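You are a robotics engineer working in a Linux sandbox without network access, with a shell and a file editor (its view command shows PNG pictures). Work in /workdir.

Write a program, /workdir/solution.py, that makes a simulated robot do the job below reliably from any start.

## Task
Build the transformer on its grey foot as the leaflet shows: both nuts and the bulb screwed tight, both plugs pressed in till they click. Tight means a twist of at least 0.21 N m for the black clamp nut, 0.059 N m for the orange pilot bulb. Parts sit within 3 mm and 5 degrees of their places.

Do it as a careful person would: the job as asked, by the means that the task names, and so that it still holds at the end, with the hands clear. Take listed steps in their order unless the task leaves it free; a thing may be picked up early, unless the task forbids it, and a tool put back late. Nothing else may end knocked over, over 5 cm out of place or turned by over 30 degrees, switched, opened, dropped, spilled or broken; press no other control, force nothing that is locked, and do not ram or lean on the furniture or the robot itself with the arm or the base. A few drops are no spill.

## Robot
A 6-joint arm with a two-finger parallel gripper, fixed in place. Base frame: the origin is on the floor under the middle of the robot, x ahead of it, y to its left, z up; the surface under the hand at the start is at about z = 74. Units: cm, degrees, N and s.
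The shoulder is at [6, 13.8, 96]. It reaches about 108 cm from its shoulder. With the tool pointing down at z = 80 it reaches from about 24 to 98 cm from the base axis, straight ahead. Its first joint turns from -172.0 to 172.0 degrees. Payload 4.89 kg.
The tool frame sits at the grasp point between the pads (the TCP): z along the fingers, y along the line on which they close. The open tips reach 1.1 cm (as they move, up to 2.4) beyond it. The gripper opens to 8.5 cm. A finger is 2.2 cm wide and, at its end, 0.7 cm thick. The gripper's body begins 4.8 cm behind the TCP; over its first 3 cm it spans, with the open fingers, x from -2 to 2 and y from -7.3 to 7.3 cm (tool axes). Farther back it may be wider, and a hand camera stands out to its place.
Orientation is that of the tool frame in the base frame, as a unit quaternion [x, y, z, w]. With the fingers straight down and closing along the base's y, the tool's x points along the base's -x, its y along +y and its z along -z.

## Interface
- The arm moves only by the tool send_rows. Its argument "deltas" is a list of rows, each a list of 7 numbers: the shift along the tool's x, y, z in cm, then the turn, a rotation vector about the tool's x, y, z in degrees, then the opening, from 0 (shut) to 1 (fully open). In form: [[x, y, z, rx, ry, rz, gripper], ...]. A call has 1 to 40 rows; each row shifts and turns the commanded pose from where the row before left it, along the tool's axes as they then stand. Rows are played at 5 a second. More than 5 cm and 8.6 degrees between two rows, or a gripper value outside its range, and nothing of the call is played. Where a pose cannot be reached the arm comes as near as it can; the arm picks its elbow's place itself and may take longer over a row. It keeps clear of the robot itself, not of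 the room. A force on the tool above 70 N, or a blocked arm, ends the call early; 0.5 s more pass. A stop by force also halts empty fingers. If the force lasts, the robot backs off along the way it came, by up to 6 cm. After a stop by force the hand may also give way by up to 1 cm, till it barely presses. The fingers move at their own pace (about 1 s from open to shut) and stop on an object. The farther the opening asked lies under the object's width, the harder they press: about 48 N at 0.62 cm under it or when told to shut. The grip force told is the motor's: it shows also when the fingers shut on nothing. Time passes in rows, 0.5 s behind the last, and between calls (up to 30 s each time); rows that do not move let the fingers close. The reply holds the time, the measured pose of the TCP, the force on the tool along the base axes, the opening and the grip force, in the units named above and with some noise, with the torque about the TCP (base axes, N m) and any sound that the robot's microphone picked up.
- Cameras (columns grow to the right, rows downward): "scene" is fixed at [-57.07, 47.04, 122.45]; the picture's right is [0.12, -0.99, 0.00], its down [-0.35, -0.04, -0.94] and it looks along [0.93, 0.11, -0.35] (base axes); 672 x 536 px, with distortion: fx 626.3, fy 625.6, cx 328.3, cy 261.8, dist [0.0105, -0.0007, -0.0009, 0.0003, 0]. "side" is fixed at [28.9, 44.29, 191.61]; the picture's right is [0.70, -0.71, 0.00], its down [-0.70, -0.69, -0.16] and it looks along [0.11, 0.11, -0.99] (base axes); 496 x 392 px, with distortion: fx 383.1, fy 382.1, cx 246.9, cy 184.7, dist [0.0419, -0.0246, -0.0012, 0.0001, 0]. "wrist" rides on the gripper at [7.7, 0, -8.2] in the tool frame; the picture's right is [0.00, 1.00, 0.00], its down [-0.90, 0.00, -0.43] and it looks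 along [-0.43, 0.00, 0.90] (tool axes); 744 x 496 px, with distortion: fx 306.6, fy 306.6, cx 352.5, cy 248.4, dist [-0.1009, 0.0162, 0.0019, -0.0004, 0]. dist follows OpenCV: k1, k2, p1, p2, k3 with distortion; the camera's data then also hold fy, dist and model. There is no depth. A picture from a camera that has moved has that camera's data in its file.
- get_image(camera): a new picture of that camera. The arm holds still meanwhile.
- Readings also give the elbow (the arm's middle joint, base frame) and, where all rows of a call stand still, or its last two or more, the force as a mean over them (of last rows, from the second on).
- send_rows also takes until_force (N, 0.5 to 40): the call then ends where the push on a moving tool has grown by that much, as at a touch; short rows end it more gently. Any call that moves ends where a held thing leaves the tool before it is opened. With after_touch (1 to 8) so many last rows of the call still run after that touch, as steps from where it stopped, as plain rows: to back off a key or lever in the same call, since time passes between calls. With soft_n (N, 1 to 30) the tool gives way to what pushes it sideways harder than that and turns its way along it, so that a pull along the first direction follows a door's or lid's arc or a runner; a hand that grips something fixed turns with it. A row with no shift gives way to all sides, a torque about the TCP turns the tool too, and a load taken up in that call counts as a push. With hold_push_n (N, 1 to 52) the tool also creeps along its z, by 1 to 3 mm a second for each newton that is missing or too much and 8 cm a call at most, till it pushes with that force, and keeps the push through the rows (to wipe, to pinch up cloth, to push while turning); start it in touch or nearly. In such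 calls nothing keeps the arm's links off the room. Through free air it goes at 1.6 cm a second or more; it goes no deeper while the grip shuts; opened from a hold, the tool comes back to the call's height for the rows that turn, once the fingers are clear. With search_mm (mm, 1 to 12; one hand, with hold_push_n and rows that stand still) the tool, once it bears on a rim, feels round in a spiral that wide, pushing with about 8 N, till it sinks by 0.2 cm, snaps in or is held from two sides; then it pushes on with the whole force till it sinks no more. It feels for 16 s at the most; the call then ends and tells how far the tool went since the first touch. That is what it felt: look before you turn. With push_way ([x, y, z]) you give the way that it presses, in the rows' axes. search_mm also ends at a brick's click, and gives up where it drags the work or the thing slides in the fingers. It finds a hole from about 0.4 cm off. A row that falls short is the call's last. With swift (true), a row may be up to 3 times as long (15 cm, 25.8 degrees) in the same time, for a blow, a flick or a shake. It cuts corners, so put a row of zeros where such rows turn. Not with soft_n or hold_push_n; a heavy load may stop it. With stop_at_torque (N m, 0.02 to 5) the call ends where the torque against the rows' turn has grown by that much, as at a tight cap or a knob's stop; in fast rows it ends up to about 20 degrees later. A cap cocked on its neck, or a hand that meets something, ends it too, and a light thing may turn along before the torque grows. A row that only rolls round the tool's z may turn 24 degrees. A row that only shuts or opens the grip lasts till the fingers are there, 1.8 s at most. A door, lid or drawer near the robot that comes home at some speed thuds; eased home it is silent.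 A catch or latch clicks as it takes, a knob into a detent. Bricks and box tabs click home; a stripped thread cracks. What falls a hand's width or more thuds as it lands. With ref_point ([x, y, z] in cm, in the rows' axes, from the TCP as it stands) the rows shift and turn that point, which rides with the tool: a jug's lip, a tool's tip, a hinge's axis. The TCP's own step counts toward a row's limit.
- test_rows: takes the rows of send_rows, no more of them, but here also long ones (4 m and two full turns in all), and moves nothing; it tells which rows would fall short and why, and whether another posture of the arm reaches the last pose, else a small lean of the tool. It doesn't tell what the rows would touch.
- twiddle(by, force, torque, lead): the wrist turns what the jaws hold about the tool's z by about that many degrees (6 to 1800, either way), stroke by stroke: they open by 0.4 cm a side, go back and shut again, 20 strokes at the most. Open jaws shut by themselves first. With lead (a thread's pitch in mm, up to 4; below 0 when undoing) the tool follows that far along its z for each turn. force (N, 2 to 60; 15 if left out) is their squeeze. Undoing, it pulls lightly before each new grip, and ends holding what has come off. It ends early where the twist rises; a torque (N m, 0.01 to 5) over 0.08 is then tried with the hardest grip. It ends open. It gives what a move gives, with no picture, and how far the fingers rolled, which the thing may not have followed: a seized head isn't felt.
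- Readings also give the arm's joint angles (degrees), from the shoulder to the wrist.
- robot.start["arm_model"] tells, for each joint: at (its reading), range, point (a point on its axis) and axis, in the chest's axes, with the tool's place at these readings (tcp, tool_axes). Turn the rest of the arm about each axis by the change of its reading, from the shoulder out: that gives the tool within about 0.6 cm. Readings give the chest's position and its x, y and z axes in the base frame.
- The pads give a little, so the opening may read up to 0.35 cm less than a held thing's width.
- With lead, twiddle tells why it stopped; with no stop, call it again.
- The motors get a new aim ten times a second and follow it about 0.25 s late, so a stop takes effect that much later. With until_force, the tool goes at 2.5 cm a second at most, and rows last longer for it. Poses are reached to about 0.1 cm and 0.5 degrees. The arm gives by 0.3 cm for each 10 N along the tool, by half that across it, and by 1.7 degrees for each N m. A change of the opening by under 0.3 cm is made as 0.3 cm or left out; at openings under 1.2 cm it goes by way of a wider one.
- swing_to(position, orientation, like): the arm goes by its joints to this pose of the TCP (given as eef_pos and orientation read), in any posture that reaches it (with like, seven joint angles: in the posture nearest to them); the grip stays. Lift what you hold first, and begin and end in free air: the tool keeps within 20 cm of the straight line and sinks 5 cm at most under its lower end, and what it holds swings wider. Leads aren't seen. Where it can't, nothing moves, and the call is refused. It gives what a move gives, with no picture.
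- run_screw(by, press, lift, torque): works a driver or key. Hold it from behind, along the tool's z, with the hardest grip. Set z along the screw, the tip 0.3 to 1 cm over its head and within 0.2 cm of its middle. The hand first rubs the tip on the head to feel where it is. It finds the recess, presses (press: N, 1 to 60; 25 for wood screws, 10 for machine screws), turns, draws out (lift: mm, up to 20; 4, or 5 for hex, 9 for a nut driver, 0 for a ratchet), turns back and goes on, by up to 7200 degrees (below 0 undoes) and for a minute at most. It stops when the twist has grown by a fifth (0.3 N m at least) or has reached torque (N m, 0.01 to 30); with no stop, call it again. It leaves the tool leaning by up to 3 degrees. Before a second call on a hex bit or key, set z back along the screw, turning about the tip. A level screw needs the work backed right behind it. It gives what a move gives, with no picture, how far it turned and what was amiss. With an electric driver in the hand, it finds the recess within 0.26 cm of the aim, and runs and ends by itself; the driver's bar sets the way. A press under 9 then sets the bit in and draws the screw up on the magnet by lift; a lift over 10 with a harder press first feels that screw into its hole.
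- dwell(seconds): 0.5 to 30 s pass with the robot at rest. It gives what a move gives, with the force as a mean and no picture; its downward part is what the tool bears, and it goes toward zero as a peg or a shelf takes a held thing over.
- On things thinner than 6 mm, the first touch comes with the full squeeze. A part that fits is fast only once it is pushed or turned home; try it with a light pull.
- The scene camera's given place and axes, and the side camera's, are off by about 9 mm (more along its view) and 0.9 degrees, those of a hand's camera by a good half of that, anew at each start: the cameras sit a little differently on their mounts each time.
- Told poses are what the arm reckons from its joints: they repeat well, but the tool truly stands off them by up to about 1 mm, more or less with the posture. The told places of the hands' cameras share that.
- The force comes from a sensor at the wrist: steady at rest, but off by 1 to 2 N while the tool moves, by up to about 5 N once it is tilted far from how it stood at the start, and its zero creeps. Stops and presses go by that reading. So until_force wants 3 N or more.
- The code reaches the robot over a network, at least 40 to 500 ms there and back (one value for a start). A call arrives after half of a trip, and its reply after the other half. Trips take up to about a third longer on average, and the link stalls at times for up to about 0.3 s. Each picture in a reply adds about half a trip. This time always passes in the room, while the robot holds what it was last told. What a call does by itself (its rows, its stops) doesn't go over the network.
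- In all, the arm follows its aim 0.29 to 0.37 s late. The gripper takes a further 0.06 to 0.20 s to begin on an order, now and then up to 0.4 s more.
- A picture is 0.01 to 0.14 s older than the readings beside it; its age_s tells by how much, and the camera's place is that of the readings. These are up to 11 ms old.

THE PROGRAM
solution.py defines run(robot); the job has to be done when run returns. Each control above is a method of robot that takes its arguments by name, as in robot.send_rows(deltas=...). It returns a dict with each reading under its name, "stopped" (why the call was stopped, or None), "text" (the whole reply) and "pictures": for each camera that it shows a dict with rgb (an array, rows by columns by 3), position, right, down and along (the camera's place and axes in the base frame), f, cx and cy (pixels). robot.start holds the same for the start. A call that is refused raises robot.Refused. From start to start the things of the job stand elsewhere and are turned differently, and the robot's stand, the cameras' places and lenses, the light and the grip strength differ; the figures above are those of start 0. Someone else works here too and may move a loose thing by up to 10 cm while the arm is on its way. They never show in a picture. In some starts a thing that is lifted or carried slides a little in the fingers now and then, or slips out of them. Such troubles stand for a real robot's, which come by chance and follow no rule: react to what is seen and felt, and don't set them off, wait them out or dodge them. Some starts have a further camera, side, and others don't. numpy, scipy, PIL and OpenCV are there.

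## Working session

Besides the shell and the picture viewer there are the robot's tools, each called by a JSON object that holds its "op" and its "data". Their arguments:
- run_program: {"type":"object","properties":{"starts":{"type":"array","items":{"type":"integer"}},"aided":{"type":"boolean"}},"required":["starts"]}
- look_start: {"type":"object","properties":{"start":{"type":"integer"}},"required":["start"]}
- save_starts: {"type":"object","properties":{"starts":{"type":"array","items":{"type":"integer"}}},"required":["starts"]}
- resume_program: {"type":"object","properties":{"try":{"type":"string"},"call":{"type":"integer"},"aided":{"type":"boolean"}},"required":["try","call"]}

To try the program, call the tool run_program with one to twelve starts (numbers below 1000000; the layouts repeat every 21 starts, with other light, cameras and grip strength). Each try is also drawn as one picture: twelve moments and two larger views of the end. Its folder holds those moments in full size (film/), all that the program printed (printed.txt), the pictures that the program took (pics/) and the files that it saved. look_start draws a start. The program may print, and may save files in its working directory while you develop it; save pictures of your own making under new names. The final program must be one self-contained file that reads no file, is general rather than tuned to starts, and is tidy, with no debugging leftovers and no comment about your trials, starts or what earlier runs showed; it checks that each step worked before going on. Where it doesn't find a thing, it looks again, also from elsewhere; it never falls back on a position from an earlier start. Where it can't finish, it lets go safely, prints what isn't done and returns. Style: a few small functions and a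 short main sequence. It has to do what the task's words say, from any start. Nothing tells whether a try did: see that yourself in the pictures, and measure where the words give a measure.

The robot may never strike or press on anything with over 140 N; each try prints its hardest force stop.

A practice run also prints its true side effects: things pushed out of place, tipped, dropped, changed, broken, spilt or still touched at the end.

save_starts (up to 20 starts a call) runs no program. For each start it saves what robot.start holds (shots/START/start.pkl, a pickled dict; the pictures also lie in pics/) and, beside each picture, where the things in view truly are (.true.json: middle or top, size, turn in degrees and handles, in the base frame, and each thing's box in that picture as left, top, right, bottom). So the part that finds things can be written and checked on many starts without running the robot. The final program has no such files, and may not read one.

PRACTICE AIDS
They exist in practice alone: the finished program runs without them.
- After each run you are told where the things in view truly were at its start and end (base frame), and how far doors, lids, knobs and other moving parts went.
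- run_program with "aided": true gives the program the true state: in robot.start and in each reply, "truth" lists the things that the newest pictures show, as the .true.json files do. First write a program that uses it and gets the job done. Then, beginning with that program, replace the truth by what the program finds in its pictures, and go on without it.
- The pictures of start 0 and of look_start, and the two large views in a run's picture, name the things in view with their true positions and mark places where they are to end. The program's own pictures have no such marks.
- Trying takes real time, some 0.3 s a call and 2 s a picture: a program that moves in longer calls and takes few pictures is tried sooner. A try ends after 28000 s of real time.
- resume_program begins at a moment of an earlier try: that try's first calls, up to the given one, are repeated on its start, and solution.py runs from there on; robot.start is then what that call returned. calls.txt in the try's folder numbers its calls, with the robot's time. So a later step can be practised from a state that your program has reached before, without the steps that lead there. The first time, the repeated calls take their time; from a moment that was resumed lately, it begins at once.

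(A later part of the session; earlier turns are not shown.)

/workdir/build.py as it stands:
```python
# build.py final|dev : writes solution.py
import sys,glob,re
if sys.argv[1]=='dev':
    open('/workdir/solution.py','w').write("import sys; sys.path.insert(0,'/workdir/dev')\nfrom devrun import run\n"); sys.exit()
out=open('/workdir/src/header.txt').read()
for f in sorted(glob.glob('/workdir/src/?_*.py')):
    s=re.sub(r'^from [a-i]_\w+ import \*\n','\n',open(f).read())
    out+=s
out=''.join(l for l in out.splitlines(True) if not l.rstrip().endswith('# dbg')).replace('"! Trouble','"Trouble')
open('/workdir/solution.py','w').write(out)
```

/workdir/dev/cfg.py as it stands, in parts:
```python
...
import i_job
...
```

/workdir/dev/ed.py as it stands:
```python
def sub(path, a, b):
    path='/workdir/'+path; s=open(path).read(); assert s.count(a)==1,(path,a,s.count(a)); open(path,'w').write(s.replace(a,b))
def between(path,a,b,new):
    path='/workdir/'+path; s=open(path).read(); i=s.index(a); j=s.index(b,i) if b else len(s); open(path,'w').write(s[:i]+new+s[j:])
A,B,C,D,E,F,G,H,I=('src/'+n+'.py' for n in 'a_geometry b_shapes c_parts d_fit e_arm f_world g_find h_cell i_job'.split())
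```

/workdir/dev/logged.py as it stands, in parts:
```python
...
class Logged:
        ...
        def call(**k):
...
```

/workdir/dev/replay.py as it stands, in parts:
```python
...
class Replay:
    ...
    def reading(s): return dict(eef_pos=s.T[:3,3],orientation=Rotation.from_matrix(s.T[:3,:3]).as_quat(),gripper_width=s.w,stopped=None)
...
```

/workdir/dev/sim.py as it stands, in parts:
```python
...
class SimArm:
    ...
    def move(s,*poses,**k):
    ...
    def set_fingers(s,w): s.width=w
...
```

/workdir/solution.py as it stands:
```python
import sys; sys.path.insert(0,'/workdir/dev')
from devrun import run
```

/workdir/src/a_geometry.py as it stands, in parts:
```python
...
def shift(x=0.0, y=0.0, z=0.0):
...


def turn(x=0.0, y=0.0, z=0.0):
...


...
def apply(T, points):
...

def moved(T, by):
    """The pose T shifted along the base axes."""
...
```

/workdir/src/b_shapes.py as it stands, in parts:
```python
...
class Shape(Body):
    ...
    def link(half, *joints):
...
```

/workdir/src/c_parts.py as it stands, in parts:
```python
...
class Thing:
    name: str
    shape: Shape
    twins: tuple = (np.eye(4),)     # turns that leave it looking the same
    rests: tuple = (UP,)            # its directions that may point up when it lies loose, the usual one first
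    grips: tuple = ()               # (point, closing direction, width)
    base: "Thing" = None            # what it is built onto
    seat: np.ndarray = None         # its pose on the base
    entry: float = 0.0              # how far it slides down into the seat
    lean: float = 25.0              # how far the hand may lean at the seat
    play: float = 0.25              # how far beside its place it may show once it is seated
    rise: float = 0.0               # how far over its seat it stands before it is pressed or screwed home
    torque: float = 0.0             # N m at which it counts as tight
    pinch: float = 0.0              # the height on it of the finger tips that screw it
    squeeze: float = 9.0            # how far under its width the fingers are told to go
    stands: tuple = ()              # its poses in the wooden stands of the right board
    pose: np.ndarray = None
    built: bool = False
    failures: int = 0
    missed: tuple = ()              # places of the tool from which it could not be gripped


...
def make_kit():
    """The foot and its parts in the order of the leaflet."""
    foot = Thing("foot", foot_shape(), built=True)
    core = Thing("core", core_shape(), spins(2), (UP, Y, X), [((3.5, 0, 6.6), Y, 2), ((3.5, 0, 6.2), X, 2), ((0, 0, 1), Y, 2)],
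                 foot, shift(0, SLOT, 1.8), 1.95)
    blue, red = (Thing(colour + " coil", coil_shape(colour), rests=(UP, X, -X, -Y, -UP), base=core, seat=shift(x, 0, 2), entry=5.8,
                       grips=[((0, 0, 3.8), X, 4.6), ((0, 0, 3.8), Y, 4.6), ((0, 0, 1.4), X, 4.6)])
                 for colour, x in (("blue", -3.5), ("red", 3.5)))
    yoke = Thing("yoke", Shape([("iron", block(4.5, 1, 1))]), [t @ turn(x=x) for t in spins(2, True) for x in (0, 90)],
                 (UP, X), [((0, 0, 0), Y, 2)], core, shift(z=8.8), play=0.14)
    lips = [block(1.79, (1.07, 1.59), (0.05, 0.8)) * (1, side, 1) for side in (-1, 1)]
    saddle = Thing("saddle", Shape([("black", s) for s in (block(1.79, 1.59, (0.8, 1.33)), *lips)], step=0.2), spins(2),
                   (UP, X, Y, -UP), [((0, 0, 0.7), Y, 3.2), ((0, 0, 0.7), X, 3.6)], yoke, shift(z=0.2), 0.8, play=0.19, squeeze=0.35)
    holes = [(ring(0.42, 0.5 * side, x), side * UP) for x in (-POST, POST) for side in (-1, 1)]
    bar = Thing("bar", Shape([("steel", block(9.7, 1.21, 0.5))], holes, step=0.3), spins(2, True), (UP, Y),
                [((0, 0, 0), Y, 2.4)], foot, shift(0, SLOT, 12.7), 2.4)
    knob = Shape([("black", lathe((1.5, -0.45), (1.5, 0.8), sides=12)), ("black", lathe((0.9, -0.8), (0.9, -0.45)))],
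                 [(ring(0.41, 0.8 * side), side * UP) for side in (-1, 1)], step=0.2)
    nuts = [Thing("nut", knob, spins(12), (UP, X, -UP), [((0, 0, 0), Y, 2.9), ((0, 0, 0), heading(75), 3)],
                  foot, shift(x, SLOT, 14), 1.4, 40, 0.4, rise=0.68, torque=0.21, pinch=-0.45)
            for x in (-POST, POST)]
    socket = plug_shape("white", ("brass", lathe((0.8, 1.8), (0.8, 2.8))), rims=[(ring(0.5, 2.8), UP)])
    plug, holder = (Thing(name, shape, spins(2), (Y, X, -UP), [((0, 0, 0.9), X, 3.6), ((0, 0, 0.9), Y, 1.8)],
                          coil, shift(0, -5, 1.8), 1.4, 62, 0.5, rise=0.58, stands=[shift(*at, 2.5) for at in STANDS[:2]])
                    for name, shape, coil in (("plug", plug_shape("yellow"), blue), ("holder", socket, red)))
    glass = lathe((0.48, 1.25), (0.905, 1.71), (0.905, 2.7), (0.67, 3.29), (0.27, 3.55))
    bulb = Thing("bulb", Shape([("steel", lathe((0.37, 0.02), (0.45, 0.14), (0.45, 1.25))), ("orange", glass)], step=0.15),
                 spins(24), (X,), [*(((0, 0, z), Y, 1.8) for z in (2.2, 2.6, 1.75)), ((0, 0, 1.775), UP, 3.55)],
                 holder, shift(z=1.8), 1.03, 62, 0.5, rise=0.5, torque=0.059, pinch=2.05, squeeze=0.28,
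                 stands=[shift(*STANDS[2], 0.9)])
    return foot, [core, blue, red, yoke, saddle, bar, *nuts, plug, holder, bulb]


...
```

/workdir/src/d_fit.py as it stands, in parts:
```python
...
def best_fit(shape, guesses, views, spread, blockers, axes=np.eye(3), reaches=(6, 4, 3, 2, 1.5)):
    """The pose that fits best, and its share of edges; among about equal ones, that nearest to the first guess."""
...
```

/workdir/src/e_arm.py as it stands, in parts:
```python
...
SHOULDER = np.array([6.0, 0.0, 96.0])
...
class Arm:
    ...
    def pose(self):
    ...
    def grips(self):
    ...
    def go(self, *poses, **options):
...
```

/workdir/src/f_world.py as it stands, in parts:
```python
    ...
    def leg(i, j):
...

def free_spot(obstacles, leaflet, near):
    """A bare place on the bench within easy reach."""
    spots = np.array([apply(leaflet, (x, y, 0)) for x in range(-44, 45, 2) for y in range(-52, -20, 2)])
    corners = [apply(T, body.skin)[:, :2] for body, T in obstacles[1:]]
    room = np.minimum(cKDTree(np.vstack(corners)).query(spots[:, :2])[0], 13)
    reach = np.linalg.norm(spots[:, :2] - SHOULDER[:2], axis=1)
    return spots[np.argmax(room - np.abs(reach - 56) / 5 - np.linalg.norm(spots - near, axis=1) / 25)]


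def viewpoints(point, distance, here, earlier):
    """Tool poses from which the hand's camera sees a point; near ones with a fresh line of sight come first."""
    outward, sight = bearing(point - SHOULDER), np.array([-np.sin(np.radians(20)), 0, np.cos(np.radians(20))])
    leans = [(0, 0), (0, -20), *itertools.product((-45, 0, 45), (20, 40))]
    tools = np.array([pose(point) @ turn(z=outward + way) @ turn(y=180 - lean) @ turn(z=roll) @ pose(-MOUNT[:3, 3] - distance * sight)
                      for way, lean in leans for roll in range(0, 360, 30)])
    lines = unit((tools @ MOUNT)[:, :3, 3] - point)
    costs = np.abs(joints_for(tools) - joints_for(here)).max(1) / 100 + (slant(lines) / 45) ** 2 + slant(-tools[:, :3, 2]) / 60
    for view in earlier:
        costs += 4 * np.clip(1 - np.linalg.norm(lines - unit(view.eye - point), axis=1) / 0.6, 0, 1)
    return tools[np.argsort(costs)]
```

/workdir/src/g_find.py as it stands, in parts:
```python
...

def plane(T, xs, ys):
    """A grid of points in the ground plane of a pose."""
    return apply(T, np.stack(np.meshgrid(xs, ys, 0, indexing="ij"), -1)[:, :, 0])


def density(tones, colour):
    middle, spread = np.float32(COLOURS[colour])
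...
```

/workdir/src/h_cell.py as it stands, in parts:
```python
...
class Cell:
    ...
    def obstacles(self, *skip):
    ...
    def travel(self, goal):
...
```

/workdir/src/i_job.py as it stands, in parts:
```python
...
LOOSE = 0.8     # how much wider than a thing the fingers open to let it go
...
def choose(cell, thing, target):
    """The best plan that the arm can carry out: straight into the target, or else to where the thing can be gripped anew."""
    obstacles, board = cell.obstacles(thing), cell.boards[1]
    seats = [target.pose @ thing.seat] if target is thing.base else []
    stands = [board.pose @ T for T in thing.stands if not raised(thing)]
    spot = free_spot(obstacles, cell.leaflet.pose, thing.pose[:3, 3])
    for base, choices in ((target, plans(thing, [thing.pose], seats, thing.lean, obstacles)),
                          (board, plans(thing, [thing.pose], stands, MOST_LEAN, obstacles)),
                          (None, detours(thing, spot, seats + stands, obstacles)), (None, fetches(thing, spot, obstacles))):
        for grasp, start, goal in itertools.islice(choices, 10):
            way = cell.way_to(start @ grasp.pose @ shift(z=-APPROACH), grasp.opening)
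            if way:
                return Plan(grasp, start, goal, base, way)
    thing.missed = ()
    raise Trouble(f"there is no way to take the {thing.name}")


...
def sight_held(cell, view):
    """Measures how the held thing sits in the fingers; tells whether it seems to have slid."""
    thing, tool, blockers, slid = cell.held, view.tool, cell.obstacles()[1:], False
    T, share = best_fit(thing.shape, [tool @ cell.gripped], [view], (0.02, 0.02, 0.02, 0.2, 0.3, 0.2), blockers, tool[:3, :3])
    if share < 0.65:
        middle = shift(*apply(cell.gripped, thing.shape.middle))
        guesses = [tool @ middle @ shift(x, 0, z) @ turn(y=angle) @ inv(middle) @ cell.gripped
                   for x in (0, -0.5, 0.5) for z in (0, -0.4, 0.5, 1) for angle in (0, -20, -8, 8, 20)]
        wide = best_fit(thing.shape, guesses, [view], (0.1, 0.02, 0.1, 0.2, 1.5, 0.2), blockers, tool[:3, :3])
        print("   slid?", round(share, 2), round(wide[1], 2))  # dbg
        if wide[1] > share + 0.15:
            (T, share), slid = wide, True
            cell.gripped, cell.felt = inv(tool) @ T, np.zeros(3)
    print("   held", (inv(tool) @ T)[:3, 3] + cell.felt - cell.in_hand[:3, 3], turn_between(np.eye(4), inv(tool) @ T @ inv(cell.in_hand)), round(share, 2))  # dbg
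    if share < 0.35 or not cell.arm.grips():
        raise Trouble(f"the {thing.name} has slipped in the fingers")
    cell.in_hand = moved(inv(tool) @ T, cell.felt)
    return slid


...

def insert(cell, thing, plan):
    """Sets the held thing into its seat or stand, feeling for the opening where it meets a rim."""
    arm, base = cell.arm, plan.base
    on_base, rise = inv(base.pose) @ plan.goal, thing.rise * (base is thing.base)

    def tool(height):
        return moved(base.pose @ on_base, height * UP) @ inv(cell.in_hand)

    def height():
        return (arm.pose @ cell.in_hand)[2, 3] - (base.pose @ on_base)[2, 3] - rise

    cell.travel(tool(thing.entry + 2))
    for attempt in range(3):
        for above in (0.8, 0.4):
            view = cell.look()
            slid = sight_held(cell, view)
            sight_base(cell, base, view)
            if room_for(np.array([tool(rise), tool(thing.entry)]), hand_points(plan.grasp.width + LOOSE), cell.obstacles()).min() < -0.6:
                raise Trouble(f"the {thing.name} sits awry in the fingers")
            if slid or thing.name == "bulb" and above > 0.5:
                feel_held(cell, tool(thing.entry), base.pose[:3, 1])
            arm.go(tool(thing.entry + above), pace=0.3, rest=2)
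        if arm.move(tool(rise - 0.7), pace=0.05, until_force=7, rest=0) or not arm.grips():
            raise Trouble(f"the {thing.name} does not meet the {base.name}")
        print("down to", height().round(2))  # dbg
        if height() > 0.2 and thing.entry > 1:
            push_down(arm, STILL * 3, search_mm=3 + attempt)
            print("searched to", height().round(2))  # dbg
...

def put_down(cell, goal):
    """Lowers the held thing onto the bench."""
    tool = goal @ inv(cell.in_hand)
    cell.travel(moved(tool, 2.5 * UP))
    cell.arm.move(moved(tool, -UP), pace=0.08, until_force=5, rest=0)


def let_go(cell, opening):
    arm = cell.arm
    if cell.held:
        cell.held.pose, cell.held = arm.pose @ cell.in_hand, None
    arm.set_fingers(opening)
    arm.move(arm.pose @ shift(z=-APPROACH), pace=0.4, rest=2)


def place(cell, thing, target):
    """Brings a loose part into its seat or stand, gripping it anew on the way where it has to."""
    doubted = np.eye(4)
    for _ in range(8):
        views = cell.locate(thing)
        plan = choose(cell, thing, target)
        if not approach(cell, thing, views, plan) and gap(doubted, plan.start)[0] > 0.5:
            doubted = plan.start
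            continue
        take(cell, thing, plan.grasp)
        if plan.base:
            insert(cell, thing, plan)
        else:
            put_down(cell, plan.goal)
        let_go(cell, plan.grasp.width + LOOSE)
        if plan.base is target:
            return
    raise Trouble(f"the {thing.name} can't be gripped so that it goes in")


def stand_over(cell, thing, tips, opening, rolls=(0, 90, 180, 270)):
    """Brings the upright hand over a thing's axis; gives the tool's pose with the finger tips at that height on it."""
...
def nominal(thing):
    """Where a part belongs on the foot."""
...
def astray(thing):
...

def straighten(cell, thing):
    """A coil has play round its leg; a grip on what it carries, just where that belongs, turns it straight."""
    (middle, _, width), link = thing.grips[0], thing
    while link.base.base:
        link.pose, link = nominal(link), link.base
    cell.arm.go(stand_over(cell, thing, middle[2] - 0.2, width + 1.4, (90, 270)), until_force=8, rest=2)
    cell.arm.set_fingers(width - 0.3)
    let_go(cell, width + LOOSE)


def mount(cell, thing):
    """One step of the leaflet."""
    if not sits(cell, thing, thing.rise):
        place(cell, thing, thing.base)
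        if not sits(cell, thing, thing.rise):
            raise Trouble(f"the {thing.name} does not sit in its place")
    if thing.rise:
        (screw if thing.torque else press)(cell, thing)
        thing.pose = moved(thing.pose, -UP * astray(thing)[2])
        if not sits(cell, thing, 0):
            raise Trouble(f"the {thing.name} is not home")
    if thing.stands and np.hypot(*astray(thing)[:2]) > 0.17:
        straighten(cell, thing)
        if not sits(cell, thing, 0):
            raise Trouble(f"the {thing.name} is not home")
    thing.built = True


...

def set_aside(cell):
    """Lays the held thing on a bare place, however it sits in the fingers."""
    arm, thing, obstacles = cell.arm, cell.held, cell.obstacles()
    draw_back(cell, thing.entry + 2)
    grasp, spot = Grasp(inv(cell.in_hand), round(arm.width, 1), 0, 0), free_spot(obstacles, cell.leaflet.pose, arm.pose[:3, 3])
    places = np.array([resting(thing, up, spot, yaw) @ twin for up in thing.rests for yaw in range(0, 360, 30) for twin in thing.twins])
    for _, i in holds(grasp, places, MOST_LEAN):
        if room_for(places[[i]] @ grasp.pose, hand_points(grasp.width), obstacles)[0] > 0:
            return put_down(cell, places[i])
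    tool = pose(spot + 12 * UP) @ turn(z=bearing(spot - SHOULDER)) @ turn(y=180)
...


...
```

```bash
cd /workdir/dev && cat > t.py <<'E'
from ed import *
between(F,'def free_spot(','def viewpoints(','''def free_spot(obstacles, leaflet, near, whim=0):
    """A bare place on the bench within easy reach; whim varies the choice."""
    spots = plane(leaflet, range(-44, 45, 2), range(-52, -20, 2)).reshape(-1, 3) * (1, 1, 0) + BENCH * UP
    corners = [apply(T, body.skin)[:, :2] for body, T in obstacles[1:]]
    room = np.minimum(cKDTree(np.vstack(corners)).query(spots[:, :2])[0], 13) + whim * CHANCE.random(len(spots))
    x, y, _ = (spots - SHOULDER).T
    strain = np.abs(np.hypot(x, y) - 56) / 5 + (np.abs(np.degrees(np.arctan2(y, x)) - 22) - 90).clip(0)
    return spots[np.argmax(room - strain - np.linalg.norm(spots - near, axis=1) / 25)]


''')
s='''def plane(T, xs, ys):
    """A grid of points in the ground plane of a pose."""
    return apply(T, np.stack(np.meshgrid(xs, ys, 0, indexing="ij"), -1)[:, :, 0])


'''
sub(G,s,''); sub(F,'def free_spot(',s+'def free_spot(')
sub(I,'free_spot(obstacles, cell.leaflet.pose, thing.pose[:3, 3])','free_spot(obstacles, cell.leaflet.pose, thing.pose[:3, 3], thing.failures)')
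between(I,'''    if share < 0.65:
        middle =''','''        print("   slid?"''','''    if share < 0.65:
        middle, spread = shift(*apply(cell.gripped, thing.shape.middle)), (0.1, 0.02, 0.1, 0.2, 1.5, 0.2)
        slides = [shift(x, 0, z) @ turn(y=angle) for x in (0, -0.5, 0.5) for z in (0, -0.4, 0.5, 1) for angle in (0, -20, -8, 8, 20)]
        if thing.entry < 1:     # nothing guides it into its seat, and it shows too little to tell more than how far it has sunk
            slides, spread = [shift(z=z) for z in np.arange(0, 1.2, 0.2)], (0.005, 0.02, 0.1, 0.2, 0.05, 0.2)
        wide = best_fit(thing.shape, [tool @ middle @ slide @ inv(middle) @ cell.gripped for slide in slides], [view], spread, blockers, tool[:3, :3])
''')
sub(I,'''            if slid or thing.name == "bulb" and above > 0.5:''','''            if slid and thing.entry > 1 or thing.name == "bulb" and above > 0.5:''')
sub(I,'''    """Lowers the held thing onto the bench."""
    tool = goal @ inv(cell.in_hand)
    cell.travel(moved(tool, 2.5 * UP))
    cell.arm.move(moved(tool, -UP), pace=0.08, until_force=5, rest=0)
''','''    """Lowers the held thing onto the bench, and lets it come to rest between the loosened fingers."""
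    arm, tool = cell.arm, goal @ inv(cell.in_hand)
    cell.travel(moved(tool, 2.5 * UP))
    arm.move(moved(tool, -UP), pace=0.08, until_force=5, rest=0)
    arm.set_fingers(arm.width + 0.35)
    arm.call("dwell", seconds=4)
''')
between(I,'def straighten(','def mount(','''def straighten(cell, thing):
    """Shuts the fingers on a part just where it belongs. That shifts it there, along with a coil that has play round its leg."""
    (middle, closing, width), link = thing.grips[0], thing
    while link.base.base:
        link.pose, link = nominal(link), link.base
    tool = stand_over(cell, thing, middle[2] - 0.2, width + 1.4, (90, 270) if closing[0] else (0, 180))
    cell.arm.go(tool, until_force=8, rest=2)
    cell.arm.set_fingers(width - 0.3)
    let_go(cell, width + LOOSE)


''')
sub(I,'''    if thing.stands and np.hypot(*astray(thing)[:2]) > 0.17:''','''    if (thing.stands or thing.entry < 1) and abs(astray(thing) @ thing.pose[:3, :3] @ thing.grips[0][1]) > 0.15:''')
sub(C,"[*(((0, 0, z), Y, 1.8) for z in (2.2, 2.6, 1.75))","[*(((0, 0, z), X, 1.8) for z in (2.2, 2.6, 1.75))")
sub(C,"shift(z=8.8), play=0.14)","shift(z=8.8))")
sub(C,"0.8, play=0.19, squeeze=0.35)","0.8, squeeze=0.35)")
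sub(C,"    play: float = 0.25 ","    play: float = 0.24 ")
E
python t.py; grep -n "along = X if" -B3 -A3 ../src/f_world.py; grep -n "thing.pose\[:3, :3\] @ thing.grips" ../src/i_job.py
```

```text
110-    pad = np.array(list(itertools.product(np.linspace(-0.95, 0.95, 11), (0,), np.linspace(-2.05, -0.15, 11))))
111-    dent, found = min(0.2, thing.squeeze / 4), []
112-    for (rank, (point, closing, width)), twist, angle, side in itertools.product(enumerate(thing.grips), twists, angles, (1, -1)):
113:        along = X if closing[2] else UP
114-        grip = pose(point) @ turn(z=twist) @ pose(axes=np.c_[np.cross(side * closing, along), side * closing, along]) @ turn(y=angle)
115-        for (bite, aside, cost), (spare, risk) in itertools.product(bites, spares):
116-            tool, points = grip @ shift(aside, 0, bite - 1.1 - 0.94 * finger_drop(width)), hand_points(width + spare)
290:    if (thing.stands or thing.entry < 1) and abs(astray(thing) @ thing.pose[:3, :3] @ thing.grips[0][1]) > 0.15:
```

```bash
cd /workdir/dev && cat > t.py <<'E'
from ed import *
between(I,'def put_down(','def place(','''def let_go(cell, opening):
    arm = cell.arm
    if cell.held:
        cell.held.pose, cell.held = arm.pose @ cell.in_hand, None
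    arm.set_fingers(opening)
    arm.move(arm.pose @ shift(z=-APPROACH), pace=0.4, rest=2)


def put_down(cell, goal):
    """Lays the held thing on the bench, where it first comes to rest between the loosened fingers."""
    arm, tool, width = cell.arm, goal @ inv(cell.in_hand), cell.arm.width
    cell.travel(moved(tool, 2.5 * UP))
    arm.move(moved(tool, -UP), pace=0.08, until_force=5, rest=0)
    arm.set_fingers(width + 0.3)
    arm.call("dwell", seconds=4)
    let_go(cell, width + LOOSE)


''')
sub(I,'''            insert(cell, thing, plan)
        else:
            put_down(cell, plan.goal)
        let_go(cell, plan.grasp.width + LOOSE)
''','''            insert(cell, thing, plan)
            let_go(cell, plan.grasp.width + LOOSE)
        else:
            put_down(cell, plan.goal)
''')
sub(I,'''            set_aside(cell)
        except''','''            return set_aside(cell)
        except''')
E
python t.py; cat > exp.py <<'E'
from i_job import *
def say(arm,t): print('!',t,arm.pose[:3,3].round(2),np.round(arm.reading.get('mean force',arm.reading['ft_force']),1),np.round(arm.reading['torque'],2),arm.reading['stopped'])
E
grep -n "#37[0-4]" ../runs/030_start3/log.txt | cut -c1-140;  grep -n "#33[0-6]" ../runs/030_start0/log.txt | cut -c1-140
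```

```text
482:  #370 pic 123 holder
485:  #371 767s 3  p=40.89 62.86 84.62 F=0.7 2.3 0.7 M=-0.24 -0.06 0.08 w=3.6/42  
486:  #372 pic 124 holder
489:  #373 768s 3  p=40.79 62.80 84.18 F=0.1 2.0 1.1 M=-0.21 -0.15 0.09 w=3.6/43  
490:  #374 770s 9 until_force=7 p=40.83 62.86 83.45 F=0.6 2.3 3.8 M=-0.22 -0.04 0.05 w=3.6/43 stopped in row 7: touch 
434:  #330 689s 3  p=59.84 53.09 79.48 F=1.4 -0.2 -0.8 M=-0.05 0.21 -0.17 w=3.6/47  
435:  #331 695s 22  p=39.70 50.61 85.50 F=1.0 1.2 0.7 M=-0.24 0.20 0.00 w=3.6/48  
436:  #332 pic 109 holder
439:  #333 697s 3  p=39.81 50.53 84.28 F=0.9 1.3 1.4 M=-0.36 0.28 -0.06 w=3.6/48  
440:  #334 pic 110 holder
443:  #335 699s 3  p=39.69 50.51 83.85 F=0.4 1.4 1.0 M=-0.30 0.15 -0.08 w=3.6/48  
444:  #336 701s 9 until_force=7 p=39.71 50.51 83.22 F=0.3 1.0 3.3 M=-0.26 0.11 -0.08 w=3.6/47 stopped in row 7: touch 
```

```bash
cd /workdir && ls && wc -l src/* && cat dev/cfg.py && cat build.py && cat dev/devrun.py && cat solution.py
```

```text
build.py
dev
pics
runs
shots
solution.py
src
start0
truth.py
v
      0 src/__pycache__
     87 src/a_geometry.py
    152 src/b_shapes.py
    103 src/c_parts.py
    134 src/d_fit.py
    118 src/e_arm.py
    233 src/f_world.py
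    220 src/g_find.py
    201 src/h_cell.py
      5 src/header.txt
    375 src/i_job.py
   1628 totalwc: src/__pycache__: Is a directory
```

```bash
cd /workdir && cat src/header.txt src/i_job.py
```

```text
"""Builds the transformer on its foot.

The hand's camera finds the foot, the boards and the parts by matching their shapes to its pictures. Each part is
gripped, measured in the fingers, set into its seat by sight and feel, pressed or screwed home, and then checked.
"""
from h_cell import *

# ---------------------------------------------------------------- the steps of the job

STILL = [[0] * 6]
LOOSE = 0.8     # how much wider than a thing the fingers open to let it go


@dataclass
class Plan:
    grasp: Grasp
    start: np.ndarray
    goal: np.ndarray
    base: Thing             # what the thing is set into; None for the bare bench
    way: list               # to the start


def choose(cell, thing, target):
    """The best plan that the arm can carry out: straight into the target, or else to where the thing can be gripped anew."""
    obstacles, board = cell.obstacles(thing), cell.boards[1]
    seats = [target.pose @ thing.seat] if target is thing.base else []
    stands = [board.pose @ T for T in thing.stands if not raised(thing)]
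    spot = free_spot(obstacles, cell.leaflet.pose, thing.pose[:3, 3], thing.failures)
    for base, choices in ((target, plans(thing, [thing.pose], seats, thing.lean, obstacles)),
                          (board, plans(thing, [thing.pose], stands, MOST_LEAN, obstacles)),
                          (None, detours(thing, spot, seats + stands, obstacles)), (None, fetches(thing, spot, obstacles))):
        for grasp, start, goal in itertools.islice(choices, 10):
            way = cell.way_to(start @ grasp.pose @ shift(z=-APPROACH), grasp.opening)
            if way:
                return Plan(grasp, start, goal, base, way)
    thing.missed = ()
    raise Trouble(f"there is no way to take the {thing.name}")


def approach(cell, thing, views, plan):
    """Brings the open hand before a thing; tells whether the thing still shows there."""
    cell.arm.set_fingers(plan.grasp.opening)
    cell.arm.go(*plan.way, rest=2)
    thing.pose, view = plan.start, cell.look()
    share = cell.refit(thing, [*views, view]), cell.refit(thing, [view], np.full(6, 1e-3))
    g = plan.grasp; print("take", thing.name, "shift", np.array(gap(plan.start, thing.pose)), np.array(share), "lean", slant(-(plan.start @ g.pose)[:3, 2]).round(), "grasp", g.pose[:3, 3], g.pose[:3, 1], g.pose[:3, 2], round(g.opening, 1), plan.base and plan.base.name)  # dbg
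    return share[1] > 0.45 * share[0]


def take(cell, thing, grasp):
    """Grips the thing before the hand and lifts it."""
    arm, tool = cell.arm, settled(thing) @ grasp.pose
    tool = tool @ turn(y=turn_between(tool, arm.pose)[1])
    thing.missed += (tool[:3, 3],)
    arm.go(tool @ shift(z=-3), rest=2)
    arm.move(tool, until_force=8, rest=2)
    if gap(arm.pose, tool)[0] > 0.3:
        raise Trouble(f"the hand does not get at the {thing.name}")
    off = inv(settled(thing) @ grasp.pose) @ arm.pose
    arm.set_fingers(max(grasp.width - thing.squeeze, 0))
    if not arm.grips() or abs(arm.width - grasp.width + 0.1) > 0.35:
        raise Trouble(f"the fingers missed the {thing.name}")
    cell.held, cell.felt, thing.missed = thing, np.zeros(3), ()
    cell.gripped = cell.in_hand = inv(grasp.pose @ shift(off[0, 3], 0, off[2, 3]) @ turn(y=turn_between(np.eye(4), off)[1]))
    lift(cell)


def lift(cell):
    arm, thing = cell.arm, cell.held
    arm.go(moved(arm.pose, UP * (2.5 + thing.entry * raised(thing))), pace=0.3)


def sight_held(cell, view):
    """Measures how the held thing sits in the fingers; tells whether it seems to have slid."""
    thing, tool, blockers, slid = cell.held, view.tool, cell.obstacles()[1:], False
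    T, share = best_fit(thing.shape, [tool @ cell.gripped], [view], (0.02, 0.02, 0.02, 0.2, 0.3, 0.2), blockers, tool[:3, :3])
    if share < 0.65:
        middle, spread = shift(*apply(cell.gripped, thing.shape.middle)), (0.1, 0.02, 0.1, 0.2, 1.5, 0.2)
        slides = [shift(x, 0, z) @ turn(y=angle) for x in (0, -0.5, 0.5) for z in (0, -0.4, 0.5, 1) for angle in (0, -20, -8, 8, 20)]
        if thing.entry < 1:     # nothing guides it into its seat, and it shows too little to tell more than how far it has sunk
            slides, spread = [shift(z=z) for z in np.arange(0, 1.2, 0.2)], (0.005, 0.02, 0.1, 0.2, 0.05, 0.2)
        wide = best_fit(thing.shape, [tool @ middle @ slide @ inv(middle) @ cell.gripped for slide in slides], [view], spread, blockers, tool[:3, :3])
        print("   slid?", round(share, 2), round(wide[1], 2))  # dbg
        if wide[1] > share + 0.15:
            (T, share), slid = wide, True
            cell.gripped, cell.felt = inv(tool) @ T, np.zeros(3)
    print("   held", (inv(tool) @ T)[:3, 3] + cell.felt - cell.in_hand[:3, 3], turn_between(np.eye(4), inv(tool) @ T @ inv(cell.in_hand)), round(share, 2))  # dbg
    if share < 0.35 or not cell.arm.grips():
        raise Trouble(f"the {thing.name} has slipped in the fingers")
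    cell.in_hand = moved(inv(tool) @ T, cell.felt)
    return slid


def feel_held(cell, rim, sideways):
    """One view hardly tells how far along the line of sight the held thing is; a touch on the rim beside its seat does."""
    arm, thing = cell.arm, cell.held
    tools = np.array([moved(rim, side * 0.65 * sideways) for side in (-1, 1)])
    tool = tools[room_for(tools, hand_points(round(arm.width, 1)), cell.obstacles()).argmax()]
    arm.go(moved(tool, 1.3 * UP), pace=0.3, rest=2)
    if arm.move(moved(tool, -UP), pace=0.025, until_force=4, rest=0) or not arm.grips():
        raise Trouble(f"the {thing.name} does not touch where it should")
    sight, up = unit(apply(cell.in_hand, thing.shape.middle) - MOUNT[:3, 3]), arm.pose[2, :3]
    way = 16 * (sight @ up) * sight + up
    step = way / (way @ up) * (tool[2, 3] - arm.pose[2, 3])
    print("   felt", step)  # dbg
    cell.felt, cell.in_hand = cell.felt + step, moved(cell.in_hand, step)
    arm.go(moved(arm.pose, 0.8 * UP), pace=0.3, rest=0)


def sight_base(cell, base, view):
    """Measures where the thing under the held one stands. The foot is known better than one view tells; a board slides easily."""
    blockers = cell.obstacles(base)[1:] + [(cell.held.shape, view.tool @ cell.in_hand)]
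    B, share = best_fit(base.shape, [base.pose], [view], (0.02, 0.02, 0.01, 0.05, 0.05, 0.5), blockers)
    if base in cell.boards and share < 0.6:
        wide = best_fit(base.shape, around(base.pose, 1), [view], (1, 1, 0.01, 0.05, 0.05, 2), blockers, reaches=(14, 9, 6, 4, 3, 2, 1.5))
        B, share = max((B, share), wide, key=lambda found: found[1])
    print("      base", B[:3, 3] - base.pose[:3, 3], turn_between(base.pose, B), round(share, 2))  # dbg
    if base is not cell.foot:
        base.pose = B


def push_down(arm, rows, force=12, **options):
    arm.play(rows, hold_push_n=force, push_way=(-arm.pose[2, :3]).tolist(), **options)


def insert(cell, thing, plan):
    """Sets the held thing into its seat or stand, feeling for the opening where it meets a rim."""
    arm, base = cell.arm, plan.base
    on_base, rise = inv(base.pose) @ plan.goal, thing.rise * (base is thing.base)

    def tool(height):
        return moved(base.pose @ on_base, height * UP) @ inv(cell.in_hand)

    def height():
        return (arm.pose @ cell.in_hand)[2, 3] - (base.pose @ on_base)[2, 3] - rise

    cell.travel(tool(thing.entry + 2))
    for attempt in range(3):
        for above in (0.8, 0.4):
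            view = cell.look()
            slid = sight_held(cell, view)
            sight_base(cell, base, view)
            if room_for(np.array([tool(rise), tool(thing.entry)]), hand_points(plan.grasp.width + LOOSE), cell.obstacles()).min() < -0.6:
                raise Trouble(f"the {thing.name} sits awry in the fingers")
            if slid and thing.entry > 1 or thing.name == "bulb" and above > 0.5:
                feel_held(cell, tool(thing.entry), base.pose[:3, 1])
            arm.go(tool(thing.entry + above), pace=0.3, rest=2)
        if arm.move(tool(rise - 0.7), pace=0.05, until_force=7, rest=0) or not arm.grips():
            raise Trouble(f"the {thing.name} does not meet the {base.name}")
        print("down to", height().round(2))  # dbg
        if height() > 0.2 and thing.entry > 1:
            push_down(arm, STILL * 3, search_mm=3 + attempt)
            print("searched to", height().round(2))  # dbg
        if 0.25 < height() < thing.entry - rise - 0.2:
            tip = apply(inv(arm.pose), apply(base.pose @ on_base, (0, 0, 0)) + UP * (height() + rise + thing.shape.corners[:, 2].min()))
            push_down(arm, [[0, 0, 0, 0, way, 0] for way in [1] * 4 + [-1] * 8 + [1] * 4], ref_point=tip.tolist())
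            print("rocked to", height().round(2))  # dbg
        if -0.4 - rise < height() < 0.3:
            return
        arm.go(moved(arm.pose, UP * (thing.entry + 2 + attempt - rise - height())), pace=0.2, rest=2)
    raise Trouble(f"the {thing.name} does not go in")


def let_go(cell, opening):
    arm = cell.arm
    if cell.held:
        cell.held.pose, cell.held = arm.pose @ cell.in_hand, None
    arm.set_fingers(opening)
    arm.move(arm.pose @ shift(z=-APPROACH), pace=0.4, rest=2)


def put_down(cell, goal):
    """Lays the held thing on the bench, where it first comes to rest between the loosened fingers."""
    arm, tool, width = cell.arm, goal @ inv(cell.in_hand), cell.arm.width
    cell.travel(moved(tool, 2.5 * UP))
    arm.move(moved(tool, -UP), pace=0.08, until_force=5, rest=0)
    arm.set_fingers(width + 0.3)
    arm.call("dwell", seconds=4)
    let_go(cell, width + LOOSE)


def place(cell, thing, target):
    """Brings a loose part into its seat or stand, gripping it anew on the way where it has to."""
    doubted = np.eye(4)
    for _ in range(8):
        views = cell.locate(thing)
        plan = choose(cell, thing, target)
        if not approach(cell, thing, views, plan) and gap(doubted, plan.start)[0] > 0.5:
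            doubted = plan.start
            continue
        take(cell, thing, plan.grasp)
        if plan.base:
            insert(cell, thing, plan)
            let_go(cell, plan.grasp.width + LOOSE)
        else:
            put_down(cell, plan.goal)
        if plan.base is target:
            return
    raise Trouble(f"the {thing.name} can't be gripped so that it goes in")


def stand_over(cell, thing, tips, opening, rolls=(0, 90, 180, 270)):
    """Brings the upright hand over a thing's axis; gives the tool's pose with the finger tips at that height on it."""
    arm, top = cell.arm, apply(thing.pose, (0, 0, tips)) + UP * (1.1 + 0.94 * finger_drop(opening))
    tools = np.array([pose(top) @ turn(z=bearing(thing.pose[:3, 0]) + roll) @ turn(y=180) for roll in rolls])
    tools = tools[np.argsort(np.abs(joints_for(tools)[:, 5]) / 180 - room_for(tools, hand_points(opening), cell.obstacles(thing)).clip(-9, 0.5) * 4)]
    arm.set_fingers(opening)
    cell.travel(tools[0] @ shift(z=-4))
    cell.look()
    arm.go(tools[0] @ shift(z=-2), rest=2)
    return tools[0]


def press(cell, plug):
    """Presses a plug with the shut finger tips, ever harder, till it clicks. The arm's give turns depth into force."""
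    arm, tool = cell.arm, stand_over(cell, plug, plug.shape.corners[:, 2].max(), 0)
    arm.move(tool @ shift(z=0.5), pace=0.1, until_force=5, rest=0)
    touch = arm.pose
    for depth in (1.5, 1.9, 2.3):
        arm.move(touch @ shift(z=depth), touch, pace=0.04)
        if "snap" in str(arm.reading.get("heard")):
            break
    arm.go(touch @ shift(z=-APPROACH), pace=0.4, rest=2)


def tighten(arm, thing, width):
    """Turns on in small steps until the wrist measures well over the twist asked for; gives the twist."""
    arm.set_fingers(arm.width)
    zero, twist = arm.reading["torque"][2], 0
    arm.set_fingers(max(width - 1.5 * thing.squeeze, 0))
    for _ in range(12):
        if twist > 1.35 * thing.torque + 0.015 or not arm.play([[0, 0, 0, 0, 0, 1.5], *STILL]):
            break
        twist = arm.reading["torque"][2] - zero
    print("   twist", round(twist, 3), _)  # dbg
    return twist


def screw(cell, thing):
    """Turns a nut or the bulb down until it is tight."""
    arm, width = cell.arm, thing.grips[0][2]
    arm.go(stand_over(cell, thing, thing.pinch, width + 1.2), until_force=8, rest=2)
    for _ in range(6):
        if arm.call("twiddle", by=1080, force=20, torque=1.35 * thing.torque, lead=1.2)["stopped"]:
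            break
    twist = tighten(arm, thing, width)
    let_go(cell, width + 1.2)
    if twist < 1.2 * thing.torque:
        raise Trouble(f"the {thing.name} did not come tight")


def nominal(thing):
    """Where a part belongs on the foot."""
    return nominal(thing.base) @ thing.seat if thing.base else thing.pose


def astray(thing):
    return apply(thing.pose, thing.shape.middle) - apply(nominal(thing), thing.shape.middle)


def sits(cell, thing, rise):
    """Whether two views show the thing in its seat, at most so much above it."""
    if thing.pose is None or np.linalg.norm(astray(thing)) > 2:
        return False
    seat, views = nominal(thing), [cell.look()]
    views.append(cell.look_at(apply(seat, thing.shape.middle), 17 + thing.shape.radius, views, thing))
    share = cell.refit(thing, views, (0.2, 0.2, 0.2, 2, 2, 3))
    thing.pose = min((thing.pose @ twin for twin in thing.twins), key=lambda T: gap(T, seat)[1])
    off, angle = astray(thing), slant(thing.pose[:3, 2]) / 2 if thing.torque else gap(thing.pose, seat)[1]
    print("sits", thing.name, off @ seat[:3, :3], turn_between(seat, thing.pose), round(share, 2))  # dbg
    return share > 0.58 and np.hypot(*off[:2]) < thing.play + 0.02 * thing.failures and off[2] < rise + 0.22 and angle < 4.3 + 4 * rise


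def straighten(cell, thing):
    """Shuts the fingers on a part just where it belongs. That shifts it there, along with a coil that has play round its leg."""
    (middle, closing, width), link = thing.grips[0], thing
    while link.base.base:
        link.pose, link = nominal(link), link.base
    tool = stand_over(cell, thing, middle[2] - 0.2, width + 1.4, (90, 270) if closing[0] else (0, 180))
    cell.arm.go(tool, until_force=8, rest=2)
    cell.arm.set_fingers(width - 0.3)
    let_go(cell, width + LOOSE)


def mount(cell, thing):
    """One step of the leaflet."""
    if not sits(cell, thing, thing.rise):
        place(cell, thing, thing.base)
        if not sits(cell, thing, thing.rise):
            raise Trouble(f"the {thing.name} does not sit in its place")
    if thing.rise:
        (screw if thing.torque else press)(cell, thing)
        thing.pose = moved(thing.pose, -UP * astray(thing)[2])
        if not sits(cell, thing, 0):
            raise Trouble(f"the {thing.name} is not home")
    if (thing.stands or thing.entry < 1) and abs(astray(thing) @ thing.pose[:3, :3] @ thing.grips[0][1]) > 0.15:
        straighten(cell, thing)
        if not sits(cell, thing, 0):
            raise Trouble(f"the {thing.name} is not home")
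    thing.built = True


def draw_back(cell, rise):
    """Lifts the hand out of a tight place, and then on to where it has more room."""
    arm = cell.arm
    arm.move(moved(arm.pose, rise * UP), pace=0.2, until_force=25)
    inward = bearing(SHOULDER - arm.pose[:3, 3])
    tools = np.array([moved(arm.pose, up * UP + pull * heading(inward + way))
                      for up in (0, 4) for pull in (0, 4) for way in (0, -60, 60)])
    arm.move(tools[room_for(tools, cell.points(), cell.obstacles()).argmax()], pace=0.2, until_force=10)


def set_aside(cell):
    """Lays the held thing on a bare place, however it sits in the fingers."""
    arm, thing, obstacles = cell.arm, cell.held, cell.obstacles()
    draw_back(cell, thing.entry + 2)
    grasp, spot = Grasp(inv(cell.in_hand), round(arm.width, 1), 0, 0), free_spot(obstacles, cell.leaflet.pose, arm.pose[:3, 3])
    places = np.array([resting(thing, up, spot, yaw) @ twin for up in thing.rests for yaw in range(0, 360, 30) for twin in thing.twins])
    for _, i in holds(grasp, places, MOST_LEAN):
        if room_for(places[[i]] @ grasp.pose, hand_points(grasp.width), obstacles)[0] > 0:
            return put_down(cell, places[i])
    tool = pose(spot + 12 * UP) @ turn(z=bearing(spot - SHOULDER)) @ turn(y=180)
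    put_down(cell, moved(tool, UP * (BENCH - lowest(tool[None], cell.points())[0])) @ cell.in_hand)


def recover(cell):
    """Empties the hand and draws it back after a step has failed."""
    arm, thing = cell.arm, cell.held
    if thing and arm.grips():
        try:
            return set_aside(cell)
        except Trouble:
            arm.move(moved(arm.pose, UP * (BENCH - arm.pose[2, 3])), pace=0.1, until_force=6, rest=0)
    if thing and not arm.grips():
        cell.held, thing.pose = None, resting(thing, thing.rests[0], np.r_[arm.pose[:2, 3], BENCH], 0)
    let_go(cell, min(arm.width + 1.2 * arm.grips(), OPEN))
    draw_back(cell, 1)


def park(cell, bulb):
    """Stands the bulb in its stand, where it can't roll away."""
    if not raised(bulb):
        place(cell, bulb, cell.boards[1])
    cell.locate(bulb)
    if not raised(bulb):
        raise Trouble("the bulb is not in its stand")


def persist(cell, step, thing, tries=6):
    """Tries a step until it has worked; after a failure it looks at what may have changed. Tells whether it has."""
    for thing.failures in range(tries):
        try:
            if thing.failures:
                cell.follow(cell.foot)
                if thing.stands:
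                    cell.follow(cell.boards[1])
            if thing.failures in (2, 4):
                cell.survey()
            step(cell, thing)
            return True
        except Trouble as trouble:
            print(f"! Trouble: {trouble}.")
            recover(cell)
    return False


def run(robot):
    cell = Cell(robot)
    home = cell.arm.pose
    try:
        cell.survey(cell.find_furniture())
        persist(cell, park, cell.parts[-1], tries=3)
        all(persist(cell, mount, thing) for thing in cell.parts)
        cell.travel(home)
    except (Trouble, robot.Refused) as trouble:
        print(f"Stopped: {trouble}.")
        with suppress(Trouble, robot.Refused):
            recover(cell)
    missing = [part.name for part in cell.parts if not part.built]
    print(f"Not mounted: {', '.join(missing)}." if missing else "The transformer is built.")
```

```bash
cd /workdir && cat dev/cfg.py; echo ------; cat build.py; echo ------; cat dev/devrun.py; echo ------; cat solution.py; echo -----; cat dev/sum.py; cat dev/lg.sh; cat dev/ed.py
```

```text
from i_job import *
import i_job
RESUME=('024_start4',379)
QUICK=True   # nuts are set on but not screwed
def job(cell,mark):
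    if not cell.parts[0].built or not raised(cell.parts[-1]):
        mark('park')
        persist(cell,park,cell.parts[-1],tries=2)
    for p in cell.parts:
        if p.built: continue
        mark(p.name)
        if not persist(cell,set_nut if QUICK and p.name=='nut' else mount,p,tries=3): print('! GAVE UP',p.name); break
def set_nut(cell,p):
    if not sits(cell,p,p.rise):
        place(cell,p,p.base)
        if not sits(cell,p,p.rise): raise Trouble('nut does not sit')
    p.built=True
------
# build.py final|dev : writes solution.py
import sys,glob,re
if sys.argv[1]=='dev':
    open('/workdir/solution.py','w').write("import sys; sys.path.insert(0,'/workdir/dev')\nfrom devrun import run\n"); sys.exit()
out=open('/workdir/src/header.txt').read()
for f in sorted(glob.glob('/workdir/src/?_*.py')):
    s=re.sub(r'^from [a-i]_\w+ import \*\n','\n',open(f).read())
    out+=s
out=''.join(l for l in out.splitlines(True) if not l.rstrip().endswith('# dbg')).replace('"! Trouble','"Trouble')
open('/workdir/solution.py','w').write(out)
------
import sys,traceback; sys.path.insert(0,'/workdir/dev')
from logged import *
from i_job import *
def state(cell): return dict(fix=cell.fix,poses=[(t.pose,t.built) for t in (cell.foot,*cell.parts,cell.leaflet,*cell.boards)],in_hand=cell.in_hand,gripped=cell.gripped,held=cell.held and cell.parts.index(cell.held),opening=cell.arm.opening,mounts=cell.arm.mounts[:20],error=cell.arm.error)
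def restore(cell,S):
    cell.fix=S['fix']; cell.gripped=cell.in_hand=S.get('in_hand'); cell.felt=np.zeros(3); cell.held=None if S.get('held') is None else cell.parts[S['held']]; cell.arm.opening=S.get('opening',8.5)
    cell.arm.mounts=list(S.get('mounts',[MOUNT]*20)); cell.arm.error=S.get('error',np.eye(4))
    for t,(p,b) in zip((cell.foot,*cell.parts,cell.leaflet,*cell.boards),S['poses']): t.pose,t.built=p,b
def run(robot):
    import cfg
    robot=Logged(robot); cell=Cell(robot); states={}; t0=time.time()
    robot.state=lambda:state(cell)
    def mark(name): robot.tag=name; states[robot.n]=state(cell); print('==',name,robot.n,'t=%.0f'%(time.time()-t0))
    try:
        if robot.start['clock']>1:
            restore(cell,load(cfg.RESUME[0])['states'][cfg.RESUME[1]]); robot.n=cfg.RESUME[1]
        else: cell.survey(cell.find_furniture()); print('found',*(f'{p.name} {apply(p.pose,p.shape.middle).round(1) if p.pose is not None else None};' for p in (cell.foot,*cell.parts,cell.leaflet,*cell.boards)))
        cfg.job(cell,mark)
        mark('end')
    except Exception as e: traceback.print_exc(file=sys.stdout); print('!',repr(e))
    robot.save(states=states)
------
import sys; sys.path.insert(0,'/workdir/dev')
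from devrun import run
-----
# sum.py PREFIX: one compact line per step of each run
import sys,glob,re,numpy as np
for d in sorted(glob.glob(f'/workdir/runs/{sys.argv[1]}*')):
    out=d.split('/')[-1]+':'; t=''
    for l in open(d+'/log.txt'):
        l=l.rstrip(); w=l.split()
        if l.startswith('=='): out+=f" | {l[3:7].strip()}@{w[-2]}"; t=w[-1]
        elif l.startswith('take'): out+=' '+{'None':'B','board':'S'}.get(w[-1],'')+'L'+re.search(r'lean (\d+)',l)[1]
        elif l.startswith('down to'): out+=f' d{float(w[-1]):.1f}' if abs(float(w[-1]))>.22 else ''
        elif l.startswith('drag'): out+=' DRAG'
        elif l.startswith('searched'): out+=f' s{float(w[-1]):.1f}'
        elif l.startswith('rocked'): out+=f' r{float(w[-1]):.1f}'
        elif l.startswith('   slid'): out+=' slid' if float(w[2])>float(w[1])+.15 else f' low{w[1]}'
        elif l.startswith('   felt'): out+=' f'+re.findall(r'-?\d+\.\d*',l)[2]
        elif l.startswith('sits'):
            v=[float(x) for x in re.findall(r'-?\d+\.\d*',l)]; o=np.hypot(*v[:2]); out+=f' off{o:.2f}'*int(o>.14)+f' sh{v[6]}'*int(v[6]<.68)+f' yaw{v[5]:.0f}'*int(abs(v[5])>3 and 'nut' not in l and 'bulb' not in l)
        elif l.startswith('   twist'): out+=f' T{w[1]}'
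        elif l.startswith('locate'):
            v=[float(x) for x in re.findall(r'-?\d+\.\d*',l)]
            if len(v)<4 or v[0]<.45 or max(map(abs,v[1:]))>1: out+=f' ({l[7:]})'
        elif l.startswith(('follow','!','No view')): out+=f'\n      [{l[:100]}]'
        elif 'heard' in l and "'snap'" not in l: out+=' HEARD'+l.split("'heard':")[1][:20]
    print(out,t)
#!/bin/bash
# lg.sh run from [to]: the log without pictures and plain moves
f=$(ls -d /workdir/runs/$1*/log.txt | tail -1)
sed -n "/$2/,${3:+/}${3:-\$}${3:+/}p" $f | grep -v ' pic ' | grep -vE "^  #[0-9]+ [0-9]+s [0-9]+  p=[^{]*/[0-9]+  $" | sed 's/np.float64//g' | cut -c1-${W:-230}
def sub(path, a, b):
    path='/workdir/'+path; s=open(path).read(); assert s.count(a)==1,(path,a,s.count(a)); open(path,'w').write(s.replace(a,b))
def between(path,a,b,new):
    path='/workdir/'+path; s=open(path).read(); i=s.index(a); j=s.index(b,i) if b else len(s); open(path,'w').write(s[:i]+new+s[j:])
A,B,C,D,E,F,G,H,I=('src/'+n+'.py' for n in 'a_geometry b_shapes c_parts d_fit e_arm f_world g_find h_cell i_job'.split())
```

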